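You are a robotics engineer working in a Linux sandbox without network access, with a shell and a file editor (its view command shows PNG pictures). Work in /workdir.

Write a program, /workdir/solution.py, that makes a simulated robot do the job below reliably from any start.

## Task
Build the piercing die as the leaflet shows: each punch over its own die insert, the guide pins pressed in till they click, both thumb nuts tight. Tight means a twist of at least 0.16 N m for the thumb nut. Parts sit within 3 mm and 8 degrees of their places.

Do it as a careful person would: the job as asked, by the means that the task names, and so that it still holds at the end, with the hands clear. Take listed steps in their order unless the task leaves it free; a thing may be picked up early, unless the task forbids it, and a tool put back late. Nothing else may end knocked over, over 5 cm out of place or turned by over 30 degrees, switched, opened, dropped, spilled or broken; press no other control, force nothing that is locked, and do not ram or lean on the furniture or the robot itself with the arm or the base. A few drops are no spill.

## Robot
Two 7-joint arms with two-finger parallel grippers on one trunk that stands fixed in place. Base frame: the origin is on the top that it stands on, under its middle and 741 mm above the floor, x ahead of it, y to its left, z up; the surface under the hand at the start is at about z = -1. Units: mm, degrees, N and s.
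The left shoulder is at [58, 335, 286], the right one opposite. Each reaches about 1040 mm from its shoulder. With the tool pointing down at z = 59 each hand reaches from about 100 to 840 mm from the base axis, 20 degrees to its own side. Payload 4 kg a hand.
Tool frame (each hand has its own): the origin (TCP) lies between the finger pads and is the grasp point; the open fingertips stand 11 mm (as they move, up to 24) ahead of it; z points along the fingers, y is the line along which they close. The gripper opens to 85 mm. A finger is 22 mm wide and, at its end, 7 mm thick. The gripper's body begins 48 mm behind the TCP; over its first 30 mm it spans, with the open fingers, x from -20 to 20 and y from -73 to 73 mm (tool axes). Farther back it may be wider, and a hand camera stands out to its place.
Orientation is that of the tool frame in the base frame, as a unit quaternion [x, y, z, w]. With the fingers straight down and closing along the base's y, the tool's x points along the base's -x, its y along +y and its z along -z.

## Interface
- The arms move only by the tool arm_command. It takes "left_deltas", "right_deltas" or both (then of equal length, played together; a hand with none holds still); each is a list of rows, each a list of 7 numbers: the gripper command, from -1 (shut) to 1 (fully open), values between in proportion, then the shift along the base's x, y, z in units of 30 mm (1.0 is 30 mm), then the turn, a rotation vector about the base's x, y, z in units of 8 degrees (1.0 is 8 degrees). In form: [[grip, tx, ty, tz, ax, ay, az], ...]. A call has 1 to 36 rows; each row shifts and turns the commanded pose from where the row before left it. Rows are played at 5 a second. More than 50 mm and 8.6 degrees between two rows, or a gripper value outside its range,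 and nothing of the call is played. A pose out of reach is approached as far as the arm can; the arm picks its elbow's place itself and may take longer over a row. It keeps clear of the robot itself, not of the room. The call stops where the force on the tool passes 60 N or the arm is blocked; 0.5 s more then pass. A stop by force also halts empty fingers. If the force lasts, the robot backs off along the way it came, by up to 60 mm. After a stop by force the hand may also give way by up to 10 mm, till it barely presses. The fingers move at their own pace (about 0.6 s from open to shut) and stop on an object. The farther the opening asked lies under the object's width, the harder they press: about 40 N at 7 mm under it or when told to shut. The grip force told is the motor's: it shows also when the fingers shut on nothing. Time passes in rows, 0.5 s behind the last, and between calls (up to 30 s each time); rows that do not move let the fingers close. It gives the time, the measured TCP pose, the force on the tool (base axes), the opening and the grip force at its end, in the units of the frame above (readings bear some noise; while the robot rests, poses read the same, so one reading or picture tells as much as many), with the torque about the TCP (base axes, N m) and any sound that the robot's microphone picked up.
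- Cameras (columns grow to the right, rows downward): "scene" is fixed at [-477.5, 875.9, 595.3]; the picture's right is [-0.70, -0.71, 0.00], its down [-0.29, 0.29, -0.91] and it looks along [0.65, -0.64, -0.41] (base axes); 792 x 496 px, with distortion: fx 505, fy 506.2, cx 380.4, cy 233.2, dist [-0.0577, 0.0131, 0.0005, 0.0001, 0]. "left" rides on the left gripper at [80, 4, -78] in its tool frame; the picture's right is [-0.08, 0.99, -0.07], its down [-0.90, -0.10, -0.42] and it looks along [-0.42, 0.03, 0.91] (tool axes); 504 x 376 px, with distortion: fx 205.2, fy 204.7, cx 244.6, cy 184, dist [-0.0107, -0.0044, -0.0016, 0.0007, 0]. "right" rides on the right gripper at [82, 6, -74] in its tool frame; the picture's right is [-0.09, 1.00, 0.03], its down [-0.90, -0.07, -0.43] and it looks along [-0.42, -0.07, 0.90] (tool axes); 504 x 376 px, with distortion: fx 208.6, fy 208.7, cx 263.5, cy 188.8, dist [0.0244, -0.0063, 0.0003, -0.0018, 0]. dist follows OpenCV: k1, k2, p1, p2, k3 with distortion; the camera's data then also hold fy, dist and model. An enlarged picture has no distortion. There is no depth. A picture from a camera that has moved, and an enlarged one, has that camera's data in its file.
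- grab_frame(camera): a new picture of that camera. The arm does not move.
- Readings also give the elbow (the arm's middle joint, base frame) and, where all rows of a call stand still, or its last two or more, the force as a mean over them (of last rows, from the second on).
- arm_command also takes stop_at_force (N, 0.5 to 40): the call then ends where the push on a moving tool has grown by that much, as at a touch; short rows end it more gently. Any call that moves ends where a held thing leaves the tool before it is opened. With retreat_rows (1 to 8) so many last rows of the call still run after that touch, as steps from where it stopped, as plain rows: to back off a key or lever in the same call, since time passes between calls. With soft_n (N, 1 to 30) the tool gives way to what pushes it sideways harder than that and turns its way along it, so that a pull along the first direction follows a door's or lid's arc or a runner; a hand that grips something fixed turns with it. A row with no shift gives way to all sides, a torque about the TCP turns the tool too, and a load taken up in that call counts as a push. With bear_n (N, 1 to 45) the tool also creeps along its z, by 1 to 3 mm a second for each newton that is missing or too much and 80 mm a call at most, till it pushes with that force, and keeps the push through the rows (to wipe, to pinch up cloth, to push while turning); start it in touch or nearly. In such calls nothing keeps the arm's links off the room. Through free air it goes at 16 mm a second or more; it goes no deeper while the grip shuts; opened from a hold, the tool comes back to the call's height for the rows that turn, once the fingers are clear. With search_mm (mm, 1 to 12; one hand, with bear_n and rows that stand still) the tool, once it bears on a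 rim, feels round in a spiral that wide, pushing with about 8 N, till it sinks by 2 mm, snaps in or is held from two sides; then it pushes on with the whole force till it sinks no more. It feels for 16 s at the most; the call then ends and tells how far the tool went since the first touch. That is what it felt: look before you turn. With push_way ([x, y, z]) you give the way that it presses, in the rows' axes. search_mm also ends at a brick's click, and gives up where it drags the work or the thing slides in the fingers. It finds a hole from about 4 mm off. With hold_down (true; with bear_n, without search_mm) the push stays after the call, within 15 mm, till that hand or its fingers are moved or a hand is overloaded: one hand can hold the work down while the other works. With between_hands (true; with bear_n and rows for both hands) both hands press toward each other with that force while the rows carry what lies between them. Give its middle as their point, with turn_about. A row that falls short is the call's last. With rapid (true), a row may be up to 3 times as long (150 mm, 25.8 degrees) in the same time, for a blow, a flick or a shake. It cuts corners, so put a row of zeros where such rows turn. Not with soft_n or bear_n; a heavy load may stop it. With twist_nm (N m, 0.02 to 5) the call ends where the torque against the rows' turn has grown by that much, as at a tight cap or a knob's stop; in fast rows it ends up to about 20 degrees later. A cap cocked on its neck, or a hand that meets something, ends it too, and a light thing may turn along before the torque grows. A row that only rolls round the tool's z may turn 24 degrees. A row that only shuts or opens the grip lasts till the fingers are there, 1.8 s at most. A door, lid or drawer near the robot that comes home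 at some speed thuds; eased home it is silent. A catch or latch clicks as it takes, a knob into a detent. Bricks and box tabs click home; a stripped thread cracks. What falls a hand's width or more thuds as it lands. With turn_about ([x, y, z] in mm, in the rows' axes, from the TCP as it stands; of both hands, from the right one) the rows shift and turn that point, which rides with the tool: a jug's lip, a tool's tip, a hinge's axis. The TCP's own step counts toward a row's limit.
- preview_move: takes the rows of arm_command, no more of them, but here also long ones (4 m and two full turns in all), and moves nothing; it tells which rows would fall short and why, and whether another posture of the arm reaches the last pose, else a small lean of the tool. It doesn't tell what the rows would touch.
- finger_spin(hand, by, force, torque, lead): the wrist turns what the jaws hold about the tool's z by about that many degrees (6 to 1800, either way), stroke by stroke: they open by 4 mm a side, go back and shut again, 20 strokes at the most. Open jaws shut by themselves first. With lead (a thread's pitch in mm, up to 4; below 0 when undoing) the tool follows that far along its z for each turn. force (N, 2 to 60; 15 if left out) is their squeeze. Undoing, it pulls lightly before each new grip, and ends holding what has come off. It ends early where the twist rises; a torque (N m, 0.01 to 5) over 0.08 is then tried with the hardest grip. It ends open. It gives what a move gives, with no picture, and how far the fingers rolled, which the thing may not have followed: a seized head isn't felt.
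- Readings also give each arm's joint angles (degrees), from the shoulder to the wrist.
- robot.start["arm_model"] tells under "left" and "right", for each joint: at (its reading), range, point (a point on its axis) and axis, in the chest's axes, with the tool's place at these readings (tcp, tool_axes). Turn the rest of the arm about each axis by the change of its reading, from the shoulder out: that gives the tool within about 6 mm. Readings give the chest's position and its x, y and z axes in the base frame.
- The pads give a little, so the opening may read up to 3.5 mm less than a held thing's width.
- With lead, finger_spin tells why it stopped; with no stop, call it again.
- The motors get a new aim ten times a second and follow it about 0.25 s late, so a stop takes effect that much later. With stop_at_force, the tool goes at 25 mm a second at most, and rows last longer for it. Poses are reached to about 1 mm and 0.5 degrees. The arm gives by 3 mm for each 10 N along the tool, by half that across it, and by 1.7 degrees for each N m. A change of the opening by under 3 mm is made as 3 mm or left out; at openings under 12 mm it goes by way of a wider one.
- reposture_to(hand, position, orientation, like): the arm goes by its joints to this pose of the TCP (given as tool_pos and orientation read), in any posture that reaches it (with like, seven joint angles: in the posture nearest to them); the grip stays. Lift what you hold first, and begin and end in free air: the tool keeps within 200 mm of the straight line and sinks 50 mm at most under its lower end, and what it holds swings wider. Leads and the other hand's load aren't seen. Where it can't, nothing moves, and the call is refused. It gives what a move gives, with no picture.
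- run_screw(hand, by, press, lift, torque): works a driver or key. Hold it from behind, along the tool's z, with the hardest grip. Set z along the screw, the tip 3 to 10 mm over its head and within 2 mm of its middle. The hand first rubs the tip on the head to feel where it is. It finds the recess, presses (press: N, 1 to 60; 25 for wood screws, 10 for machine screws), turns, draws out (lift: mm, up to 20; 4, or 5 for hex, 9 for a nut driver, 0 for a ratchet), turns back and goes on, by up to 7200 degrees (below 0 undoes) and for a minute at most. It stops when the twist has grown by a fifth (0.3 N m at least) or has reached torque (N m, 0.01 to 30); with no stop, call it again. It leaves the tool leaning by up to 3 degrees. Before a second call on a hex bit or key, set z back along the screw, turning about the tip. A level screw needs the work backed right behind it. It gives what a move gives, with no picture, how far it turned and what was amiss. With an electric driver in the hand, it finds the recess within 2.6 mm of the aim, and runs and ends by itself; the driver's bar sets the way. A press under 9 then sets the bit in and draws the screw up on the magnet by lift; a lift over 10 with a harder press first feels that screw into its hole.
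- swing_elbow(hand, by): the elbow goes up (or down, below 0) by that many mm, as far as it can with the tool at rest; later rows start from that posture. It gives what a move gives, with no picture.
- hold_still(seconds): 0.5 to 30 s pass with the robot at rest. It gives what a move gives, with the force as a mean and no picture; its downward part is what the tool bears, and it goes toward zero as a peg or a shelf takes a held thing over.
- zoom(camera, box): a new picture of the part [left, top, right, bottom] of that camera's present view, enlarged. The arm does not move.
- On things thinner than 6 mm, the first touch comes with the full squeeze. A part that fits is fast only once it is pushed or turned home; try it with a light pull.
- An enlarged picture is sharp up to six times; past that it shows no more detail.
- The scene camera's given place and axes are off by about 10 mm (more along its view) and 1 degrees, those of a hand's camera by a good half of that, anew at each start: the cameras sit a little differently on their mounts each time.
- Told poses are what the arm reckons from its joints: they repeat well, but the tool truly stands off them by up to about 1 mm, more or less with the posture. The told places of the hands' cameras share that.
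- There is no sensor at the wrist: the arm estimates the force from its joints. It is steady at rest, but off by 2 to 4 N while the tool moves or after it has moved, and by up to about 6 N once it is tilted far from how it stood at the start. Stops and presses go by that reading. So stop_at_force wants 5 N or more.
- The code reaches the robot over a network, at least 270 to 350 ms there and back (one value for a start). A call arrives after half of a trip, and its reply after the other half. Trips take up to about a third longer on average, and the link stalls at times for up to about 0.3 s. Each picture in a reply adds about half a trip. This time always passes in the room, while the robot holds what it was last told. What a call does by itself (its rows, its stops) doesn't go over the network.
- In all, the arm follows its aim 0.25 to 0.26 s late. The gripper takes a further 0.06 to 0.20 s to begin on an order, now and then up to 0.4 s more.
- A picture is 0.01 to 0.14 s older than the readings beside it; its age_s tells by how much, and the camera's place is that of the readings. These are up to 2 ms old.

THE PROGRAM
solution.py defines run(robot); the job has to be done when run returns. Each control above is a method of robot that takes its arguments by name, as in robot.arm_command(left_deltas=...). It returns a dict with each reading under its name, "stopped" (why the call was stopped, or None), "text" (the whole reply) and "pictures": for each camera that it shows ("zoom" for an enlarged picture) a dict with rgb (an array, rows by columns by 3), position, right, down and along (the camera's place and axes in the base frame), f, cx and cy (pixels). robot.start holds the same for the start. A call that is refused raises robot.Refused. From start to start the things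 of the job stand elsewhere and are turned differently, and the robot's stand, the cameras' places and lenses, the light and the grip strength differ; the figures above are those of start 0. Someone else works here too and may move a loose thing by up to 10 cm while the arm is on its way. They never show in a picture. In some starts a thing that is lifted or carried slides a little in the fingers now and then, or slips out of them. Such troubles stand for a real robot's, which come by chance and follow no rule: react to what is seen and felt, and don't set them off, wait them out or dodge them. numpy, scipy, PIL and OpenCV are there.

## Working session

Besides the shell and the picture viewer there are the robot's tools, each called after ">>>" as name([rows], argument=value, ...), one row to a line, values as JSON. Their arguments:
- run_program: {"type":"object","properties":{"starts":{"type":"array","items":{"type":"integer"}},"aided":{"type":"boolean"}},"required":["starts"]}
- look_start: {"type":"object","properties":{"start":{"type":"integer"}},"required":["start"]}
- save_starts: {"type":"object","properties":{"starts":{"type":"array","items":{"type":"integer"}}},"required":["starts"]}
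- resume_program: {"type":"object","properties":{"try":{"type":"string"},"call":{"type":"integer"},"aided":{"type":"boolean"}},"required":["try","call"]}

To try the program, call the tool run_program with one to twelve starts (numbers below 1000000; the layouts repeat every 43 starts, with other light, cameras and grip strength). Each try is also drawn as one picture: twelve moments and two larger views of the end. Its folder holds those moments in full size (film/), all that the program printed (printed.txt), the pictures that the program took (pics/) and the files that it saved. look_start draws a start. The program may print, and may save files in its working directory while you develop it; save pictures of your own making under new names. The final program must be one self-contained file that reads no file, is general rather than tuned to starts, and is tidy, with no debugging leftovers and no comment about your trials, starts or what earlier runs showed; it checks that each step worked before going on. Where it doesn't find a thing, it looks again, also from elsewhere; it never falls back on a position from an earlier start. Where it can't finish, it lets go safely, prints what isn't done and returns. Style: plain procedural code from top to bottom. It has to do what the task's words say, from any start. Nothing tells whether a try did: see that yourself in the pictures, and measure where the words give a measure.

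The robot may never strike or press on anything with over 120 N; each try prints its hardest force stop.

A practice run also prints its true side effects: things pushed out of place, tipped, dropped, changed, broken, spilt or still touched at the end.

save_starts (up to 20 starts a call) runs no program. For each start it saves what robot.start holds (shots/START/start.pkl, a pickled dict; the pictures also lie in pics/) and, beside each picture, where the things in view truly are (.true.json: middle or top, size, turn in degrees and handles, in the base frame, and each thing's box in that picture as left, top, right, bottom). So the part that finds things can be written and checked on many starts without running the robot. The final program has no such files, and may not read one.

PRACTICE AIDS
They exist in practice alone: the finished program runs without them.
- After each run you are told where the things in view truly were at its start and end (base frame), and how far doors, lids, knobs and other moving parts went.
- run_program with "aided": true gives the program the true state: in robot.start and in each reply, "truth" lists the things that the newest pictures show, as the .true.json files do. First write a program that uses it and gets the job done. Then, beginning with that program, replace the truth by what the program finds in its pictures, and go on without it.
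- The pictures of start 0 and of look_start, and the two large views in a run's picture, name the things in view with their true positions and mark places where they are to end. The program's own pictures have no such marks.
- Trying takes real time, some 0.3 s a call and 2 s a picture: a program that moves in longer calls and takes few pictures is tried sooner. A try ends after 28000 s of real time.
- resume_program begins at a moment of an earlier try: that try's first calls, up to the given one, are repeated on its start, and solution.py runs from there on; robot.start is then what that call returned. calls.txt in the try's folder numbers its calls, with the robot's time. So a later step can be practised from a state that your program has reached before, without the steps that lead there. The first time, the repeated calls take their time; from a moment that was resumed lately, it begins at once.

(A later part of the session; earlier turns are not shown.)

```bash
cd /workdir && cat src/c_robot.py src/f_world.py src/i_move.py
```

```text
# ---------------------------------------------------------------- moving the arms

def call(control, **arguments):
    """Uses one of the robot's controls, keeps its readings and counts the clicks heard."""
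    reply = getattr(STATE['robot'], control)(**arguments)
    STATE['readings'].update(reply)
    STATE['clicks'] += 'snap' in str(reply.get('heard'))
    return reply


def tool_pose(hand):
    pose = shift(*STATE['readings'][hand + '_tool_pos'])
    pose[:3, :3] = Rotation.from_quat(STATE['readings'][hand + '_orientation']).as_matrix()
    return pose


def opening(hand):
    return STATE['readings'][hand + '_gripper_width']


def play(hand, steps, **options):
    """Plays steps of six numbers (mm and degrees, base axes), keeps track of the commanded pose and gives the reply."""
    grip = float(np.clip(STATE['grip'][hand] / 42.5 - 1, -1, 1))
    rows = [[grip] + (np.asarray(step) / (30, 30, 30, 8, 8, 8)).tolist() for step in steps]
    for first in range(0, len(rows), 36):
        reply = call('arm_command', **{hand + '_deltas': rows[first:first + 36]}, **options)
        if reply['stopped'] or 'out of reach' in reply['text']:
            STATE['aim'][hand] = tool_pose(hand)
            return reply
    STATE['aim'][hand] = reduce(nudged, steps, STATE['aim'][hand])
    return reply


def follow(hand, poses, stride=40.0, rest=0, **options):
    """Takes the tool through the poses in straight lines, then rests for some rows."""
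    steps = []
    for start, end in zip([STATE['aim'][hand], *poses], poses):
        step = step_between(start, end)
        count = int(max(np.linalg.norm(step[:3]) / stride, np.linalg.norm(step[3:]) / 8.4)) + 1
        steps += [step / count] * count
    return play(hand, steps + [np.zeros(6)] * rest, **options)


def feel(hand, goal, force, stride=2.0):
    """Goes straight toward the goal until the tool is stopped twice at the same place."""
    for attempt in range(5):
        start, before = STATE['aim'][hand], tool_pose(hand)[:3, 3]
        step = step_between(start, goal)
        if "row's line" not in (follow(hand, [goal], stride, stop_at_force=force)['stopped'] or ''):
            break
        share = (tool_pose(hand) - start)[:3, 3] @ step[:3] / (step[:3] @ step[:3] + 1e-9)
        STATE['aim'][hand] = nudged(start, np.clip(share, 0, 1) * step)
        if attempt and np.linalg.norm(tool_pose(hand)[:3, 3] - before) < 1:
            break


def bear(hand, forces, **options):
    """Pushes straight down with one force after the other, or until something clicks, and eases off again."""
    clicks = STATE['clicks']
    for force in forces:
        reply = play(hand, [np.zeros(6)] * 6, bear_n=force, push_way=[0, 0, -1], **options)
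        if reply['stopped'] or STATE['clicks'] > clicks:
            break
    give = ARM_GIVE * (1 + tool_pose(hand)[2, 2] ** 2) * max(0, reply[hand + '_ft_force'][2] - 2)
    play(hand, [np.r_[give * UP, 0, 0, 0]])
    STATE['aim'][hand] = tool_pose(hand)


def rise(hand, height):
    """Draws the tool straight up, slowly at first."""
    follow(hand, shift(z=[min(height, 3), min(height, 10), height]) @ STATE['aim'][hand], stride=15)
    if np.abs(step_between(tool_pose(hand), STATE['aim'][hand])).max() > 1:
        STATE['aim'][hand] = tool_pose(hand)


def set_grip(hand, width):
    STATE['grip'][hand] = width
    return play(hand, [np.zeros(6)] * 2)


def reposture(hand, pose):
    """Goes to the pose by the joints, into the elbow-up posture."""
    reply = call('reposture_to', hand=hand, position=pose[:3, 3].tolist(),
                 orientation=Rotation.from_matrix(pose[:3, :3]).as_quat().tolist(),
                 like=(joints_for(hand, pose) * JOINT_SENSE[hand]).tolist())
    STATE['aim'][hand] = pose if is_at(hand, pose) and not reply['stopped'] else tool_pose(hand)


def pointing(position, heading, tilt=0.0):
    """Tool pose with the camera on the side of the heading and the fingers tilted from plumb toward it."""
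    return shift(*position) @ turn(z=heading) @ turn(x=180) @ turn(y=tilt)


# ---------------------------------------------------------------- what stands where

def place_of(body):
    return body['pose'][:3, 3]


def moved(pose, body):
    return dict(body, pose=pose @ body['pose'])


def near(bodies, point, distance):
    return [body for body in bodies if distance_to(body, point) < distance]


def die():
    """The shoe, once it is found, and the parts built onto it."""
    shoe = STATE['shoe']
    return [shoe] + [moved(shoe['pose'], part) for part in STATE['built']] if shoe else []


def is_over_shoe(body):
    return np.isfinite(first_hit(STATE['shoe'], place_of(body) + 150 * UP, -UP))


def scene(without=None):
    return [body for body in STATE['robot parts'] + STATE['fixtures'] + die() + STATE['loose'] if body is not without]


def forget(part):
    STATE['loose'] = [other for other in STATE['loose'] if other is not part]


def floor_at(points):
    """Height of the nearest surface under each point that a part can rest on."""
    drop = points[..., 2] - STATE['table']
    for body in STATE['fixtures'] + die():
        drop = np.minimum(drop, first_hit(body, points, -UP))
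    return points[..., 2] - drop


def gap_under(body):
    points = apply(body['pose'], skin(body['kind']))
    points = points[points[:, 2] < points[:, 2].min() + 2]
    return (points[:, 2] - floor_at(points + 5 * UP)).min()


def clutter_distance(points):
    """Level distance to the nearest area that is not bare table."""
    cells = np.clip(((points[..., :2] - MAP_CORNER) / MAP_CELL).astype(int), 0, MAP_SIZE // MAP_CELL - 1)
    return STATE['clutter'][cells[..., 0], cells[..., 1]]


# ---------------------------------------------------------------- getting about and looking

def is_at(hand, pose):
    return np.abs(step_between(tool_pose(hand), pose)).max() < 3


def travel(hand, goal):
    """Takes the tool through free air to the goal; the other arm first gets out of the way."""
    if STATE['busy'] not in (hand, None):
        park()
    STATE['busy'] = hand
    if np.abs(step_between(tool_pose(hand), goal) * (1, 1, 0, 1, 1, 1)).max() > 8:
        first, *others = plan_route(hand, goal)
        if not is_at(hand, first):
            follow(hand, [first])
        for pose in others:
            try:
                reposture(hand, pose)
            except STATE['robot'].Refused:
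                follow(hand, swing(hand, tool_pose(hand), pose)[1:])
            if not is_at(hand, pose):
                return False
    if not is_at(hand, goal):
        follow(hand, [goal], stride=25)
    return is_at(hand, goal)


def park():
    hand = STATE['busy']
    if hand and not any(travel(hand, neutral(hand, 60 * SIDE[hand])) for _ in range(3)):
        raise RuntimeError(f'the {hand} arm could not get out of the way')
    STATE['busy'] = None


def zoomed(hand, box, fingers=False):
    return make_view(hand, call('zoom', camera=hand, box=box)['pictures']['zoom'], opening(hand), fingers)


def look(hand, points, margin, fingers=False):
    """An enlarged view that holds the points and a margin (mm) around them."""
    camera = STATE['cameras'][hand]
    points = np.reshape(points, (-1, 1, 3)) + margin * np.vstack([np.eye(3), -np.eye(3)])
    pixels = np.clip(project(dict(camera, pose=tool_pose(hand) @ camera['mount']), points.reshape(-1, 3)), 0, (504, 376))
    half = np.maximum(np.ptp(pixels, axis=0) / 2, (42, 32))
    middle = np.clip((pixels.min(0) + pixels.max(0)) / 2, half, (504, 376) - half)
    return zoomed(hand, np.round(np.r_[middle - half, middle + half]).astype(int).tolist(), fingers)


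def look_at(hand, body, margin):
    return look(hand, apply(body['pose'], skin(body['kind'])), margin)


def scan(x, y, height=400, hands=HANDS):
    """Views of the table (one, or none if no hand gets there) from about over a point."""
    options = []
    for hand, ahead, tilt in product(hands, (0, 60, -60, 120), (0, 12)):
        headings = np.arange(-90, 91, 15)
        tools = shift(x + ahead, y, STATE['table'] + height) @ turn(z=headings) @ pointing((0, 0, 0), 0, tilt) @ shift(-80, 0, 78)
        costs = strain(hand, tools) + np.abs(headings) / 90 + abs(ahead) / 40 - tilt / 20 + 2 * (y * SIDE[hand] < 0)
        options += [(cost, hand, tool) for cost, tool in zip(costs, tools) if np.isfinite(cost)]
    for _, hand, tool in sorted(options, key=lambda option: option[0]):
        if crowding(tool[None], hand_hull(85), boxed(scene()), 30)[0] < 1:
            return [stitch([zoomed(hand, box) for box in SCAN_BOXES])] if travel(hand, tool) else []
    return []


# ---------------------------------------------------------------- getting to know the workplace

def heading_of(pose):
    return np.degrees(np.arctan2(pose[1, 0], pose[0, 0]))


def find_fixture(kind, views, centre, reach, yaws, lifts=(0,), lean=0):
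    """The best fit of a large thing, looked for around a centre."""
    views = sorted(views, key=lambda view: abs(place_of(view)[1] - centre[1]))[:6]
    guesses = [dict(kind=kind, pose=shift(*centre) @ turn(z=yaw) @ turn(y=-lean)) for yaw in yaws]
    slack = (30, 30, 5, 1, 5, 20) if lean else (30, 30, 5, 0.01, 0.01, 20)
    fits = [fit(guess, views, (8, 6, 4, 3, 2, 1.5), slack=slack) for guess in search(guesses, views, reach, 6, lifts)[:3]]
    return max(fits, key=lambda body: body['match'] * body['length'])


def find_shoe(hand):
    """Finds the shoe roughly, with a camera that is not calibrated yet, and the leaflet behind it."""
    views, best = [], dict(match=0)
    for x, y in product((350, 250), (150, -100, 330, -250)):
        for view in scan(x, y, hands=[hand]):
            views.append(view)
            shoe = find_fixture('shoe', [view], (310, y, 20), (150, 200), range(0, 360, 5), (-18, 0, 18))
            best = max(best, dict(shoe, match=shoe['match'] * min(1, shoe['length'] / 1100)), key=lambda b: b['match'])
        if best['match'] > 0.55 and len(views) > 1:
            STATE.update(shoe=best, table=place_of(best)[2] - 22)
            STATE['fixtures'] = find_leaflet(views)
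            return
    raise RuntimeError('the die shoe was not found')


def find_leaflet(views):
    centre = (520, place_of(STATE['shoe'])[1], STATE['table'] + 7)
    leaflet = find_fixture('leaflet', views, centre, (110, 180), np.arange(-20, 21, 2.5), lean=60)
    foot = shift(*place_of(leaflet)[:2], STATE['table']) @ turn(z=heading_of(leaflet['pose']))
    return [leaflet, dict(kind='leaflet foot', pose=foot)]


def calibration_poses(hand):
    """Five poses from which the shoe is seen, turned against each other as far as is comfortable."""
    tools = np.array([pointing(place_of(STATE['shoe']), heading, tilt) @ shift(-20, 0, -180)
                      for heading in range(0, 360, 15) for tilt in (-15, 0, 15, 28)])
    costs = strain(hand, tools) + crowding(tools, hand_hull(85), boxed(scene()), 50)
    chosen = [costs.argmin()]
    while len(chosen) < 5:
        differences = (tools[:, None] - tools[chosen])[..., :3, :3] * (1, 1, 3)
        chosen.append((3 * np.linalg.norm(differences, axis=(2, 3)).min(1) - costs).argmax())
    return sorted(tools[chosen], key=lambda tool: joints_for(hand, tool)[6])


def calibrate(hand):
    """Finds how the hand's camera really sits, from views of the shoe and of the finger pads."""
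    shoe, views, fits = STATE['shoe'], [], []
    for tool in calibration_poses(hand):
        travel(hand, tool)
        views.append(look_at(hand, shoe, 35))
        for half_turn in (0, 180):
            guesses = [dict(shoe, pose=shoe['pose'] @ turn(z=half_turn + yaw)) for yaw in (-3, 0, 3)]
            guess = search(guesses, views[-1:], (44, 44), 4, np.arange(-32, 33, 8))[0]
            fits.append(fit(guess, views[-1:], (6, 4, 3, 2, 1.5, 1), slack=(20, 20, 20, 2, 2, 5)))
    shoes = max(fits[::2], fits[1::2], key=lambda shoes: sum(body['match'] for body in shoes))
    good = [k for k, body in enumerate(shoes) if body['match'] > 0.75 * max(other['match'] for other in shoes)]
    views, shoes = [views[k] for k in good], [shoes[k] for k in good]
    adjust_camera(hand, views, shoes, [], (1.5, 1, 1))
    pad_views = []
    for width in (85, 24):
        set_grip(hand, width)
        pad_views.append(look(hand, apply(tool_pose(hand), pad_edges(width)[0]), 8, fingers=True))
    pose, match = adjust_camera(hand, views, shoes, pad_views, (2, 1.5, 1, 0.7, 0.5))
    top = apply(pose, [[(x, y, 0) for x in range(-100, 101, 20) for y in (-50, -28, 28, 50)]])
    pixels = np.vstack([sample(view, top)[0] for view in views])
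    STATE['cameras'][hand]['grey'] = np.median(brightness(pixels[pixels[:, 3] == 255]), 0)
    STATE.update(shoe=dict(shoe, pose=shift(*pose[:3, 3]) @ turn(z=heading_of(pose))), table=pose[2, 3] - 22)
    return len(views) > 2 and match > 0.3


def survey(hands=HANDS, xs=(210, 430), first=470):
    """Views of the whole table, or of the side of one hand."""
    rows = [y for y in place_of(STATE['shoe'])[1] + np.arange(first, -620, -200) if HANDS[int(y < 0)] in hands]
    return [view for k, y in enumerate(rows) for x in xs[::(-1) ** k] for view in scan(x, y, hands=hands)]


def missing_kinds():
    return list((Counter(kind for kind, _, _ in STEPS) - Counter(part['kind'] for part in STATE['loose'] + STATE['built'])).elements())


def find_all_parts(views):
    y = place_of(STATE['shoe'])[1]
    return find_parts(views, missing_kinds(), (20, y - 720), (680, y + 660))


def explore():
    """Calibrates both cameras and finds the shoe, the boards, the leaflet and the parts."""
    for hand in HANDS:
        follow(hand, [raised(tool_pose(hand), 330)])
    for hand in sorted(HANDS, key=lambda hand: -SIDE[hand] * tool_pose(hand)[1, 3]):
        STATE['busy'] = hand
        park()
    find_shoe('left')
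    views = []
    for hand in HANDS:
        if not calibrate(hand):
            find_shoe(hand)
            if not calibrate(hand):
                raise RuntimeError(f'the {hand} camera could not be calibrated')
        views += survey([hand])
    y, z = place_of(STATE['shoe'])[1], STATE['table'] + 12
    STATE['fixtures'] = [find_fixture(kind, views, (370, y + offset, z), (150, 180), range(-30, 31, 3))
                         for kind, offset in (('parts board', 350), ('plate board', -350))] + find_leaflet(views)
    map_clutter(views)
    STATE['leads'] = find_all_parts(views)
```

```bash
cd /workdir && cat src/h_plan.py
```

```text
# ---------------------------------------------------------------- planning grips and ways

@lru_cache(64)
def hand_hull(width, gap=0):
    """Points all over the hand (tool frame) as it shuts by gap to width, each with the distance that it has to keep.

    The corners of the pads come first.
    """
    boxes = [(box, 0.9, 100) for box in finger_boxes(width)[::5]]
    boxes += zip(finger_boxes(width + gap), (0.9, 1.5, 2.5, 2.5, 3) * 2, (5, 6, 9, 9, 11) * 2)
    boxes += [(box, 5, 14) for box in (((66, -24, -116), (102, 24, -73)), ((-57, -25, -122), (66, 25, -78)))]
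    boxes += [(box, 10, 28) for box in (((-40, -40, -130), (40, 40, -82)), ((-45, -45, -170), (77, 45, -130)),
                                        ((-42, -42, -360), (42, 42, -170)))]
    return np.vstack([np.insert(box_points(*box, spacing), 3, margin, 1) for box, margin, spacing in boxes])


def boxed(bodies):
    """The bodies, each with the middle and the half sizes of a box around it."""
    skins = [apply(body['pose'], skin(body['kind'])) for body in bodies]
    return [(body, (points.max(0) + points.min(0)) / 2, np.ptp(points, axis=0) / 2) for body, points in zip(bodies, skins)]


def crowding(tools, hull, obstacles, comfort=0.3):
    """A cost for each tool pose that grows as the hull comes close to anything; infinite if it touches."""
    x, y, z = np.moveaxis(tools[:, :3, :3] @ hull[:, :3].T + tools[:, :3, 3:], 1, 0)
    least, heed = hull[:, 3] / 3, 2 * hull[:, 3] + comfort
    rooms = [((z - STATE['table'] - least) / (heed - least)).min(1)]
    lowest = z - heed
    for body, middle, half in obstacles:
        i, j = np.nonzero(lowest < middle[2] + half[2])
        close = np.maximum(np.abs(x[i, j] - middle[0]) - half[0], np.abs(y[i, j] - middle[1]) - half[1]) < heed[j]
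        if close.any():
            i, j = i[close], j[close]
            distances = distance_to(body, np.c_[x[i, j], y[i, j], z[i, j]]) - 3 * (body['kind'] == 'leaflet')
            rooms.append(np.ones(len(tools)))
            np.minimum.at(rooms[-1], i, (distances - least[j]) / (heed - least)[j])
    low = z < STATE['table'] + CLUTTER_HEIGHT
    low[low] = clutter_distance(np.c_[x[low], y[low]]) == 0
    return np.where(np.array(rooms) > 0, 12 * np.maximum(0, 1 - np.array(rooms)) ** 2, np.inf).sum(0) + 4 * low.any(1)


def strain(hand, tools):
    """A cost for each tool pose that grows toward the ends of the joints; infinite if it is out of reach."""
    joints = joints_for(hand, tools) * (SIDE[hand], 1, 1, 1, 1, 1, 1)
    slack = np.minimum(joints - JOINT_LOW, JOINT_HIGH - joints)
    return np.where(slack > 0, 2 * np.exp(-np.abs(slack) / 8), np.inf).sum(-1) + np.abs(joints[..., 6]) / 300


def turning(hand, tools):
    """A small cost for each tool pose that is turned against the present one."""
    return np.minimum(1, 4 * np.linalg.norm((tools - tool_pose(hand))[:, :3, :3], axis=(1, 2)))


def roomiest(hand, tools, costs, hull, obstacles):
    """Cost and index of the best of the tool poses to be come at from above; the cost is infinite if none will do."""
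    costs = np.where((tools[:, 2, 2] < -0.45) & (np.abs(tools[:, 2, 1]) < 0.2), costs, np.inf)
    if (usable := np.isfinite(costs)).any():
        costs[usable] += np.where(np.isfinite(crowding(tools[usable], hull[:16], obstacles)), 0, np.inf)
    if (usable := np.isfinite(costs)).any():
        costs[usable] += (1, 0.5) @ strain(hand, shift(z=[[0], [90]]) @ tools[usable])
    best = np.inf, 0
    for batch in np.array_split(np.argsort(costs), 1 + len(costs) // 6):
        total = costs[batch]
        for lift in (0, HOVER):
            batch, total = batch[total < best[0] - 0.2], total[total < best[0] - 0.2]
            if len(batch):
                total = total + crowding(shift(z=lift) @ tools[batch], hull, obstacles)
        if len(batch):
            best = min(best, (total.min(), batch[total.argmin()]))
    return best


@lru_cache(None)
def grips(kind):
    """The ways to hold a part, best first: cost, width, extra opening, and the tool's pose in the part's frame."""
    form = SHAPES[kind]
    _, _, z0, z1, a, b, _ = form['solids'][0]
    leans = (12, 25) if 'plate' in kind else (12, 25, 38, 52, 65, 78, 90) + (105, 120, 135, 150, 165, 180) * (not form['flips'])
    across = [(0.09 * min(abs(lean), abs(abs(lean) - 90)), 2 * (b or a), (0, -3.5, 3.5, -6.5, 6.5),
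               shift(z=max(z1 - 5.7, (z0 + z1) / 2)) @ turn(z=spin) @ turn(x=180) @ turn(y=lean))
              for lean in (0, *leans, *np.negative(leans)) for spin in ((0, 180) if form['fold'] == 1 else (0,))]
    end_to_end = [(4, form['top'] - form['foot'], (0, -5, 5, -8.5, 8.5), turn(x=way)) for way in (90, -90)]
    found = [(cost + 0.3 * (6.5 - sink + abs(aside) + 12 - gap), width, gap, pose @ shift(aside, 0, sink - fingertip(width)))
             for cost, width, asides, pose in across + end_to_end if width < 60
             for aside, sink, gap in product(asides, (2.5, 4.5, 6.5), (12, 5))]
    return sorted(found, key=lambda grip: grip[0])


def alike(kind, poses):
    """All poses in which a part looks the same as in the given ones, along a new first axis."""
    form = SHAPES[kind]
    if not form['fold']:
        poses = poses @ turn(z=np.degrees(np.arctan2(poses[:, 2, 1], poses[:, 2, 0] + 0.01)))
    turns = turn(z=np.arange(0, 360, 360 / (form['fold'] or 24)))
    if form['flips']:
        turns = np.vstack([turns, turns @ turn(x=180)])
    return poses @ turns[:, None]


def access(part, poses, costs):
    """A function that tells, for a grip and a hand, the cost and the pose of the best of these poses of the part."""
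    kind = part['kind']
    obstacles = boxed(near(scene(part), poses[0, :3, 3], 150) + STATE['robot parts'])
    poses = alike(kind, poses)
    costs, poses = np.tile(costs, len(poses)), poses.reshape(-1, 4, 4)

    @lru_cache(None)
    def best_for(number, hand):
        _, width, gap, grip = grips(kind)[number]
        cost, index = roomiest(hand, poses @ grip, costs + turning(hand, poses @ grip), hand_hull(width, gap), obstacles)
        return cost, poses[index]
    return best_for


def access_here(part):
    return access(part, part['pose'][None], [0])


def access_to_seat(part, step):
    """A part may be let go somewhat over its place once it is guided, but the higher, the more it costs."""
    kind, place, entry = step
    guided = entry - place[2] - SHAPES[kind]['foot']
    rises = np.zeros(1) if kind == 'thumb nut' else np.arange(0, min(19, guided - 3.5), 3)
    best_for = access(part, STATE['shoe']['pose'] @ shift(*place) @ shift(z=rises), 12 * rises / guided)

    def square_on(number, hand):
        grip = grips(kind)[number][3]
        return best_for(number, hand) if np.allclose([*grip[:2, 3], grip[2, 2]], (0, 0, -1)) else (np.inf, None)
    return square_on if kind == 'thumb nut' else best_for


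def plan_move(kind, source, target):
    """The cheapest way to take a part from a source to a target (as given by access) in one grip, or None."""
    best, lowest = None, 75
    for (number, (cost, width, gap, grip)), hand in product(enumerate(grips(kind)), HANDS):
        if cost + 1.5 < lowest and cost + target(number, hand)[0] < lowest:
            total = cost + target(number, hand)[0] + source(number, hand)[0]
            if total < lowest:
                lowest = total
                best = dict(cost=total, hand=hand, width=width, gap=gap, grip=grip, source=source(number, hand)[1],
                            target=target(number, hand)[1])
    return best


def free_spots(part):
    """Points of the table or a board with much room around them, well within reach, best first."""
    grid = level_grid((180, -560), (520, 561), 20).reshape(-1, 3)
    grid[:, 2] = floor_at(grid + 14 * UP)
    room = np.min([distance_to(body, grid + 14 * UP) for body in scene(part) if SHAPES[body['kind']]['colour'] != 'wood']
                  + [clutter_distance(grid)], 0)
    around = grid[:, None] + box_points((-36, -36, 50), (36, 36, 50), 6)
    merits = np.minimum(room, 90) * (np.ptp(floor_at(around), axis=1) < 1) - np.abs(grid[:, 1]) / 15
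    spots = []
    while len(spots) < 4 and merits.max() > 10:
        spots.append(grid[merits.argmax()])
        merits *= np.linalg.norm(grid - spots[-1], axis=1) > 110
    return spots


def access_to_spot(part, seat=None):
    """Access to a free spot to which a part can be moved, turned so that it can best go on to its seat; or None."""
    kind, source, best, lowest = part['kind'], access_here(part), None, np.inf
    for spot in free_spots(part):
        poses, costs = np.array([body['pose'] for body in resting(kind, spot + 0.5 * UP, (0, 90, 180), coarse=True)]), []
        for pose in poses:
            onward = seat and plan_move(kind, access(part, pose[None], [0]), seat)
            may_topple = pose[2, 2] > 0.5 and ('punch' in kind or 'pin' in kind)
            costs.append(40 * may_topple + (onward['cost'] if onward else (30 - 10 * pose[2, 2]) * bool(seat)))
        target = access(part, poses, costs)
        plan = plan_move(kind, source, target)
        if plan and plan['cost'] < lowest:
            best, lowest = target, plan['cost']
        if lowest < 35:
            break
    return best


def plan_shove(part):
    """How the shut fingers can best push a part toward more room: the hand, its first pose and its shift."""
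    others = near(scene(part), place_of(part), 200) + STATE['robot parts']
    points, obstacles = apply(part['pose'], skin(part['kind'])), boxed(others)
    core, plans = 0.7 * points + 0.3 * place_of(part), []
    for bearing, hand in product(range(0, 360, 15), HANDS):
        way = turn(z=bearing)[:3, 0]
        path = core + np.linspace(0, SHOVE * way, 6)[:, None]
        if min(distance_to(other, path).min() for other in others) == 0 or clutter_distance(path[-1]).min() < 20:
            continue
        room = np.mean([min(distance_to(other, place_of(part) + SHOVE * way + z * UP) for other in others) for z in (10, 80)])
        behind = place_of(part) + (((points - place_of(part)) @ way).min() - 14) * way
        tools = np.array([pointing((*behind[:2], points[:, 2].min() + 3 + 0.19 * abs(tilt)), bearing + heading, tilt)
                          for heading in range(0, 360, 90) for tilt in (0, 25, -25, 45, -45)]) @ shift(z=-fingertip(0))
        ends = shift(*SHOVE * way) @ tools
        costs = crowding(ends, hand_hull(0), obstacles) + strain(hand, ends) + 8 * tools[:, 2, 2] - room / 3
        cost, index = roomiest(hand, tools, costs, hand_hull(0), obstacles + boxed([part]))
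        plans.append((cost, hand, tools[index], SHOVE * way))
    plans = sorted((plan for plan in plans if np.isfinite(plan[0])), key=lambda plan: plan[0])
    for plan in plans[:8]:
        there = access(part, shift(*plan[3]) @ part['pose'][None], [0])
        if plan_move(part['kind'], there, there):
            return plan[1:]
    return plans[0][1:] if plans else (None, None, None)


def raised(pose, height):
    return shift(z=max(0, STATE['table'] + height - pose[2, 3])) @ pose


def swing(hand, start, end):
    """The poses that the tool passes when all joints turn evenly."""
    return tool_for(hand, np.linspace(joints_for(hand, start), joints_for(hand, end), 30))


def neutral(hand, bearing):
    """An easy pose high over the table, in a direction from the shoulder."""
    return shift(*SHOULDER[hand][:2]) @ turn(z=bearing) @ pointing((350, 0, 330), 0)


def plan_route(hand, goal):
    """The poses between which the arm swings by its joints, from above where it is to above the goal."""
    start, held = tool_pose(hand), STATE['held']
    hull = hand_hull(round(opening(hand)))
    if held:
        hull = np.vstack([hull, np.insert(apply(held['pose'], skin(held['kind'])), 3, 3, 1)])
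    obstacles, best, lowest = boxed(scene()), None, np.inf
    for detour, height in product((0, 1), range(100, 341, 40)):
        route = [raised(start, height), raised(goal, height)]
        if detour:
            route[1:1] = [neutral(hand, joints_for(hand, pose)[0]) for pose in route]
        cost = height / 60 + 4 * detour
        if cost > lowest or np.isinf(strain(hand, np.array(route[int(route[0][2, 3] == start[2, 3]):]))).any():
            continue
        for first, last in zip(route, route[1:]):
            cost += crowding(swing(hand, first, last), hull, obstacles, 30).max()
        for low, high in ((start, route[0]), (goal, route[-1])):
            cost += crowding(np.linspace(low, high, 6), hull, boxed(STATE['robot parts'])).max()
        if cost < lowest:
            best, lowest = route, cost
    return best or [start, neutral(hand, joints_for(hand, start)[0]), neutral(hand, joints_for(hand, goal)[0]), goal]
```

```bash
cd /workdir && cat src/j_task.py
```

```text
# ---------------------------------------------------------------- handling one part

def drop_stale(views):
    """Forgets the loose parts that the views no longer show where they were."""
    for part in list(STATE['loose']):
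        forget(part)
        seen = refine(part, views, near(scene(), place_of(part), 70))
        if seen['length'] < 150 or seen['match'] > 0.45:
            STATE['loose'].append(part)


def seek(kind):
    """Looks for a missing part: closely where there are leads, then over the whole table, twice over."""
    for xs, first in (((210, 430), 470), ((150, 330, 500), 590), ((), 0)):
        for x, y, _ in STATE['leads'][:3]:
            if kind in missing_kinds():
                views = [view for dx, dy in ((60, 70), (-40, 0), (60, -70)) for view in scan(x + dx, y + dy, 320)]
                drop_stale(views)
                locate_shoe(views)
                find_parts(views, missing_kinds(), (max(x - 180, -30), y - 220), (x + 180, y + 220))
        STATE['leads'] = []
        if kind not in missing_kinds() or not xs:
            break
        views = survey(xs=xs, first=first)
        drop_stale(views)
        locate_shoe(views)
        STATE['leads'] = find_all_parts(views)


def locate_shoe(views, hiding=()):
    """Brings the shoe's place up to date; tells whether the views show it."""
    shoe, slack = STATE['shoe'], (5, 5, 1, 0.01, 0.01, 3)
    seen = fit(shoe, views, (3, 2, 1.5, 1, 0.7), die()[1:] + list(hiding), slack)
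    if seen['length'] > 300 and seen['match'] < 0.45:
        guesses = [dict(shoe, pose=shoe['pose'] @ turn(z=yaw)) for yaw in range(-45, 46, 3)]
        for guess in search(guesses, views[:4], (120, 120), 4)[:2]:
            riders = [moved(guess['pose'], part) for part in STATE['built']]
            other = fit(guess, views, (5, 3, 2, 1.5, 1, 0.7), riders + list(hiding), slack)
            seen = max(seen, other, key=lambda body: body['match'])
    if seen['length'] < 120 or seen['match'] < (0.35 if seen['length'] > 300 else 0.6):
        return False
    STATE['shoe'] = seen
    return True


def recheck(part, views):
    """Brings a loose part's pose up to date; one that is gone is forgotten, and leaves a lead."""
    others = near(scene(part), place_of(part), 70)
    seen = refine(part, views, others, (2.5, 1.5, 1, 0.6, 0.4))
    if seen['match'] < 0.5:
        guess = search([part], views[:1], (12, 12), 1)[0]
        seen = max(seen, refine(guess, views, others, (1.5, 1, 0.6, 0.4)), key=lambda body: body['match'])
    if not SHAPES[part['kind']]['flips']:
        other_way = refine(dict(seen, pose=seen['pose'] @ turn(x=180)), views, others, (2.5, 1.5, 1, 0.6, 0.4))
        seen = max(seen, other_way, key=lambda body: body['match'] + 0.02 * body['pose'][2, 2] + 0.02 * (body is seen))
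    if seen['match'] > 0.35:
        part.update(seen)
        return True
    forget(part)
    STATE['leads'].insert(0, place_of(part))
    return False


def holding(hand):
    return bool(STATE['held']) and abs(opening(hand) - STATE['held']['width']) < 5


def let_go(hand):
    """Opens a little and draws straight up."""
    set_grip(hand, min(85, opening(hand) + 8))
    rise(hand, HOVER)
    STATE['held'] = None


def pick_up(part, target):
    """Takes hold of a part so that it can go to the target. Returns the plan for that, or None."""
    views = []
    for _ in range(4):
        plan = plan_move(part['kind'], access_here(part), target)
        if not plan:
            return None
        hand, tool = plan['hand'], plan['source'] @ plan['grip']
        above = shift(z=HOVER) @ tool
        if views and np.abs(step_between(tool_pose(hand), above)).max() < 8:
            break
        if not travel(hand, above):
            return None
        set_grip(hand, min(85, plan['width'] + 30))
        views = [look_at(hand, part, 14)]
        if not recheck(part, views):
            return None
    else:
        return None
    part['pose'], STATE['grip'][hand] = plan['source'], plan['width'] + plan['gap']
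    follow(hand, [shift(z=22) @ tool], stride=10, rest=1)
    feel(hand, tool, 8, stride=3)
    if not recheck(part, views + [look_at(hand, part, 8)]) or not is_at(hand, tool):
        follow(hand, [above], stride=20)
        return None
    follow(hand, [shift(*(part['pose'] - plan['source'])[:2, 3]) @ tool])
    set_grip(hand, 0)
    nominal = np.linalg.inv(plan['grip'])
    offset = step_between(nominal, np.linalg.inv(tool_pose(hand)) @ part['pose']) * (1, 0, 1, 0, 1, 0)
    STATE['held'] = dict(kind=part['kind'], width=plan['width'], pose=nudged(nominal, offset), taken=nudged(nominal, offset))
    STATE['leads'] = [place_of(part)]
    forget(part)
    if not holding(hand):
        let_go(hand)
        return None
    rise(hand, HOVER)
    return plan


def in_hand(hand):
    return moved(tool_pose(hand), STATE['held'])


def check_grip(hand):
    """Looks how the part sits between the fingers, where it may have slid. Tells whether it is still there."""
    if not holding(hand):
        return False
    held = STATE['held']
    view = moved(np.linalg.inv(tool_pose(hand)), look_at(hand, in_hand(hand), 10))
    firm = fit(dict(held, pose=held['taken']), [view], (1, 0.6, 0.4, 0.3), slack=(0.6, 0.3, 0.3, 0.2, 0.5, 0.3))
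    starts = [nudged(held['pose'], np.array([x, 0, z, 0, 0, 0])) for x, z in ((0, 0), (-4, 0), (4, 0), (0, 5))]
    slid = max((fit(dict(held, pose=pose), [view], (4, 3, 2, 1.5, 1, 0.6, 0.4, 0.3), slack=(8, 0.3, 8, 0.2, 20, 0.3))
                for pose in starts), key=lambda body: body['match'])
    # The distance from the camera shows only in the part's size, so a change of it counts as far as others go with it.
    ray, slide = unit(place_of(held) - place_of(view)), place_of(slid) - held['taken'][:3, 3]
    likely, doubt = 0.5 + slide @ slide - (slide @ ray) ** 2, (33 / held['width']) ** 2
    slid = moved(shift(*-ray * (slide @ ray) * doubt / (doubt + likely)), slid)
    STATE['held'] = dict(slid, taken=slid['pose']) if slid['match'] > firm['match'] + 0.1 else firm
    return holding(hand)


def tool_to_put(target):
    """The tool pose that brings the held part to the target."""
    return target @ np.linalg.inv(STATE['held']['pose'])


def lose(hand):
    """Notes that the part has left the fingers."""
    STATE['leads'].insert(0, place_of(in_hand(hand)))
    let_go(hand)


def set_down(hand):
    """Lowers the held part until it rests on something, and lets go."""
    if gap_under(in_hand(hand)) > 3:
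        feel(hand, shift(z=-gap_under(in_hand(hand)) - 2) @ STATE['aim'][hand], 6, stride=4)
    STATE['loose'].append(in_hand(hand))
    let_go(hand)


def put_down(hand, target):
    """Takes the held part to a resting pose."""
    for height in (HOVER, 15):
        if holding(hand):
            travel(hand, shift(z=height) @ tool_to_put(target))
        if not check_grip(hand):
            return lose(hand)
    feel(hand, shift(z=-2) @ tool_to_put(target), 6)
    return set_down(hand)


def set_aside(part, seat=None):
    """Moves a part to a free spot; tells whether there was a way to try."""
    spot = access_to_spot(part, seat)
    plan = spot and pick_up(part, spot)
    if plan:
        put_down(plan['hand'], plan['target'])
    return bool(spot)


def shove(part):
    """Pushes a part that cannot be gripped a little way along; tells whether there was a way to try."""
    hand, tool, way = plan_shove(part)
    if hand and travel(hand, shift(z=HOVER) @ tool):
        set_grip(hand, 0)
        feel(hand, tool, 8, stride=3)
        if is_at(hand, tool):
            feel(hand, shift(*way) @ tool, 8, stride=3)
        rise(hand, HOVER)
        set_grip(hand, 60)
        STATE['leads'] = [place_of(part) + way]
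        forget(part)
    return bool(hand)


def make_room(part, seat):
    """Gets a part out of a place from which it cannot go to its seat, if need be by moving what is next to it."""
    neighbours = sorted(near(STATE['loose'], place_of(part), 45), key=lambda other: distance_to(other, place_of(part)))
    if not (set_aside(part, seat) or any(set_aside(other) for other in neighbours[1:]) or shove(part)):
        raise RuntimeError(f'the {part["kind"]} cannot be gripped where it is')


# ---------------------------------------------------------------- building

def look_at_shoe(hand):
    return locate_shoe([look_at(hand, STATE['shoe'], 20)], [in_hand(hand)] if STATE['held'] else [])


def height_over(hand, target):
    return place_of(in_hand(hand))[2] - (STATE['shoe']['pose'] @ target)[2, 3]


def line_up(hand, target, lift):
    """Brings the held part straight over its target (shoe frame), by sight; a hidden shoe is looked at from beside."""
    for extra in (25, 6, 6, 6):
        goal = shift(z=lift + extra) @ tool_to_put(STATE['shoe']['pose'] @ target)
        if not (travel(hand, goal) and check_grip(hand)):
            return False
        if not look_at_shoe(hand) and extra > 10:
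            if not any(travel(hand, shift(z=100) @ goal @ shift(y=y)) and look_at_shoe(hand) for y in (70, -70)):
                return False
        goal = shift(z=lift + extra) @ tool_to_put(STATE['shoe']['pose'] @ target)
        if extra < 10 and is_at(hand, goal):
            follow(hand, [shift(z=-2) @ goal])
            return True
    return False


def lower(hand, target, enough):
    """Lowers the held part to its target, or to less than enough over it, feeling for the way where it is held up.

    Tells how high over the target it ends.
    """
    for way in (dict(soft_n=2), dict(search_mm=2), dict(search_mm=3.5), None):
        feel(hand, shift(z=-1 - height_over(hand, target)) @ STATE['aim'][hand], 9)
        if not holding(hand) or height_over(hand, target) < enough or not way:
            break
        bear(hand, [10], **way)
    return height_over(hand, target)


def seen_in_place(step, highest):
    """The part of a step as the busy hand sees it on its place or up to a height over it (shoe frame), or None."""
    hand = STATE['busy']
    look_at_shoe(hand)
    part = dict(kind=step[0], pose=STATE['shoe']['pose'] @ shift(*step[1]))
    guesses = [moved(shift(z=lift), part) for lift in np.arange(0, max(highest, 0) + 3, 2.5)]
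    views = [look(hand, [apply(guess['pose'], skin(step[0])) for guess in guesses], 8)]
    best = max((fit(guess, views, (1.5, 1, 0.6, 0.4), die(), (0.15, 0.15, 3, 1.5, 1.5, 1.5)) for guess in guesses),
               key=lambda body: body['match'])
    return moved(np.linalg.inv(STATE['shoe']['pose']), best) if best['match'] > 0.4 else None


def press(part, forces):
    """Presses on a part (shoe frame) with the flat of the shut fingertips, toward its high side if it is cocked."""
    form = SHAPES[part['kind']]
    uphill = np.clip(30 * part['pose'][2, :2], -1, 1) * np.maximum(skin(part['kind'])[:, :2].max(0) - 8, 0) * 0.6
    top = apply(STATE['shoe']['pose'] @ part['pose'], np.r_[uphill, form['top']])
    tools = np.array([pointing(top + fingertip(0) * UP, heading) for heading in range(0, 360, 15)])
    (cost, index), hand = min((roomiest(hand, shift(z=-4) @ tools, turning(hand, tools) + 4 * (hand != STATE['busy']),
                                        hand_hull(0), boxed(scene())), hand) for hand in HANDS)
    tool = np.linalg.inv(STATE['shoe']['pose']) @ tools[index]
    if np.isinf(cost) or not travel(hand, shift(z=HOVER) @ tools[index]) or not look_at_shoe(hand):
        return
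    set_grip(hand, 0)
    tool = STATE['shoe']['pose'] @ tool
    if travel(hand, shift(z=6) @ tool):
        feel(hand, shift(z=-3) @ tool, 7, stride=1.5)
        bear(hand, forces, soft_n=2)
    rise(hand, 25)
    set_grip(hand, 60)


def bring_home(step, highest, clicks):
    """Presses on a part until it is seen in its place, a pin until it also clicks; tells whether it is there."""
    kind, place, entry = step
    seen = seen_in_place(step, highest)
    for forces in ((8, 14),) if entry else PRESS_FORCES:
        silent = kind == 'guide pin' and STATE['clicks'] == clicks
        if seen and (silent or place_of(seen)[2] > place[2] + (2 if entry else 1.3)) and abs(place[0]) < 70:
            press(seen, forces)
            seen = seen_in_place(step, highest)
    if seen and abs(place_of(seen)[2] - place[2]) > 2.4:
        STATE['loose'].append(moved(STATE['shoe']['pose'], seen))
        return False
    return bool(seen)


def spin(hand, sense, **options):
    """Turns the nut between the fingers until the robot stops by itself; gives its reason and the degrees rolled."""
    rolled = 0
    for _ in range(5):
        reply = call('finger_spin', hand=hand, by=1800 * sense, lead=NUT_LEAD * sense, **options)
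        STATE['aim'][hand], STATE['grip'][hand] = tool_pose(hand), opening(hand)
        rolled += abs(reply.get('fingers rolled', 0))
        if reply['stopped']:
            break
    return reply['stopped'] or '', rolled


def screw_on(hand, step):
    """Sets the held nut on its stud and tells whether it ran down and got tight; if not, it is taken off again."""
    feel(hand, shift(z=-10) @ STATE['aim'][hand], 6, stride=1.2)
    total = 0
    for _ in range(2):
        reason, rolled = spin(hand, 1, torque=NUT_TORQUE)
        total += rolled
        if opening(hand) < STATE['held']['width'] - 5:
            return False
        if 'torque asked for' in reason:
            seen = seen_in_place(step, 10)
            if place_of(seen)[2] < step[1][2] + (5 if total > NUT_RUN else 2) if seen else total > NUT_RUN:
                return True
    spin(hand, -1)
    set_grip(hand, 0)
    return False


def put_in(plan, step):
    """Takes the held part so far into its place that it is guided there; tells whether that worked."""
    kind, _, entry = step
    hand, target = plan['hand'], np.linalg.inv(STATE['shoe']['pose']) @ plan['target']
    lift = entry - SHAPES[kind]['foot'] - target[2, 3]
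    guided = max(2.3, lift - (20 if entry else 3.5))
    for _ in range(3):
        if line_up(hand, target, lift):
            if screw_on(hand, step) if kind == 'thumb nut' else lower(hand, target, 2 if entry else guided) < guided:
                return True
        if not holding(hand):
            break
        rise(hand, max(0, lift + 10 - height_over(hand, target)))
    return False


def fit_part(part, step, seat):
    """One try at putting a loose part in its place; tells whether it is there now."""
    plan, clicks = pick_up(part, seat), STATE['clicks']
    if not plan:
        return False
    if not put_in(plan, step):
        put_down(plan['hand'], plan['source'])
        return False
    highest = height_over(plan['hand'], shift(*step[1]))
    lose(plan['hand'])
    return step[0] == 'thumb nut' or bring_home(step, highest, clicks)


def do_step(step):
    """Keeps at one step of the leaflet until its part is in place; whatever else lies on the shoe is taken off first."""
    kind = step[0]
    for _ in range(14):
        if kind in missing_kinds():
            seek(kind)
        parts = [part for part in STATE['loose'] if part['kind'] == kind]
        if not parts:
            raise RuntimeError(f'no {kind} was found')
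        part = min(parts, key=lambda part: distance_to(STATE['shoe'], place_of(part)))
        strays = [other for other in STATE['loose'] if other is not part and is_over_shoe(other)]
        seat = access_to_seat(part, step)
        if strays:
            make_room(strays[0], None)
        elif not plan_move(kind, access_here(part), seat):
            make_room(part, seat)
        elif fit_part(part, step, seat):
            STATE['built'].append(dict(kind=kind, pose=shift(*step[1])))
            return
    raise RuntimeError(f'the {kind} would not go into its place')


def stand_clear():
    """Sets down whatever is still held and takes the hands away from the work."""
    try:
        if STATE['busy'] and holding(STATE['busy']):
            set_down(STATE['busy'])
        park()
    except (RuntimeError, STATE['robot'].Refused) as trouble:
        print(f'The hands may not be clear: {trouble}.')


def run(robot):
    cv2.setNumThreads(1)
    STATE.update(robot=robot, readings=dict(robot.start), grip=dict.fromkeys(HANDS, 85), cameras={}, busy=None, held=None,
                 clicks=0, table=0.0, shoe=None, fixtures=[], loose=[], built=[], leads=[],
                 clutter=np.full(MAP_SIZE // MAP_CELL, np.inf))
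    STATE['robot parts'] = [dict(kind='post', pose=shift())]
    STATE['aim'] = {hand: tool_pose(hand) for hand in HANDS}
    for hand in HANDS:
        picture = robot.start['pictures'][hand]
        told = np.linalg.inv(tool_pose(hand)) @ camera_pose(picture)
        STATE['cameras'][hand] = dict(told=told, mount=told, scale=1.0, f=picture['f'], centre=(picture['cx'], picture['cy']))
        STATE['robot parts'].append(dict(kind='arm base', pose=shift(*SHOULDER[hand][:2])))
    try:
        explore()
        for step in STEPS:
            do_step(step)
        print('The die is built.')
    except (RuntimeError, robot.Refused) as trouble:
        print(f'Stopped: {trouble}. Not fitted:', ', '.join(kind for kind, _, _ in STEPS[len(STATE['built']):]))
    finally:
        stand_clear()
```

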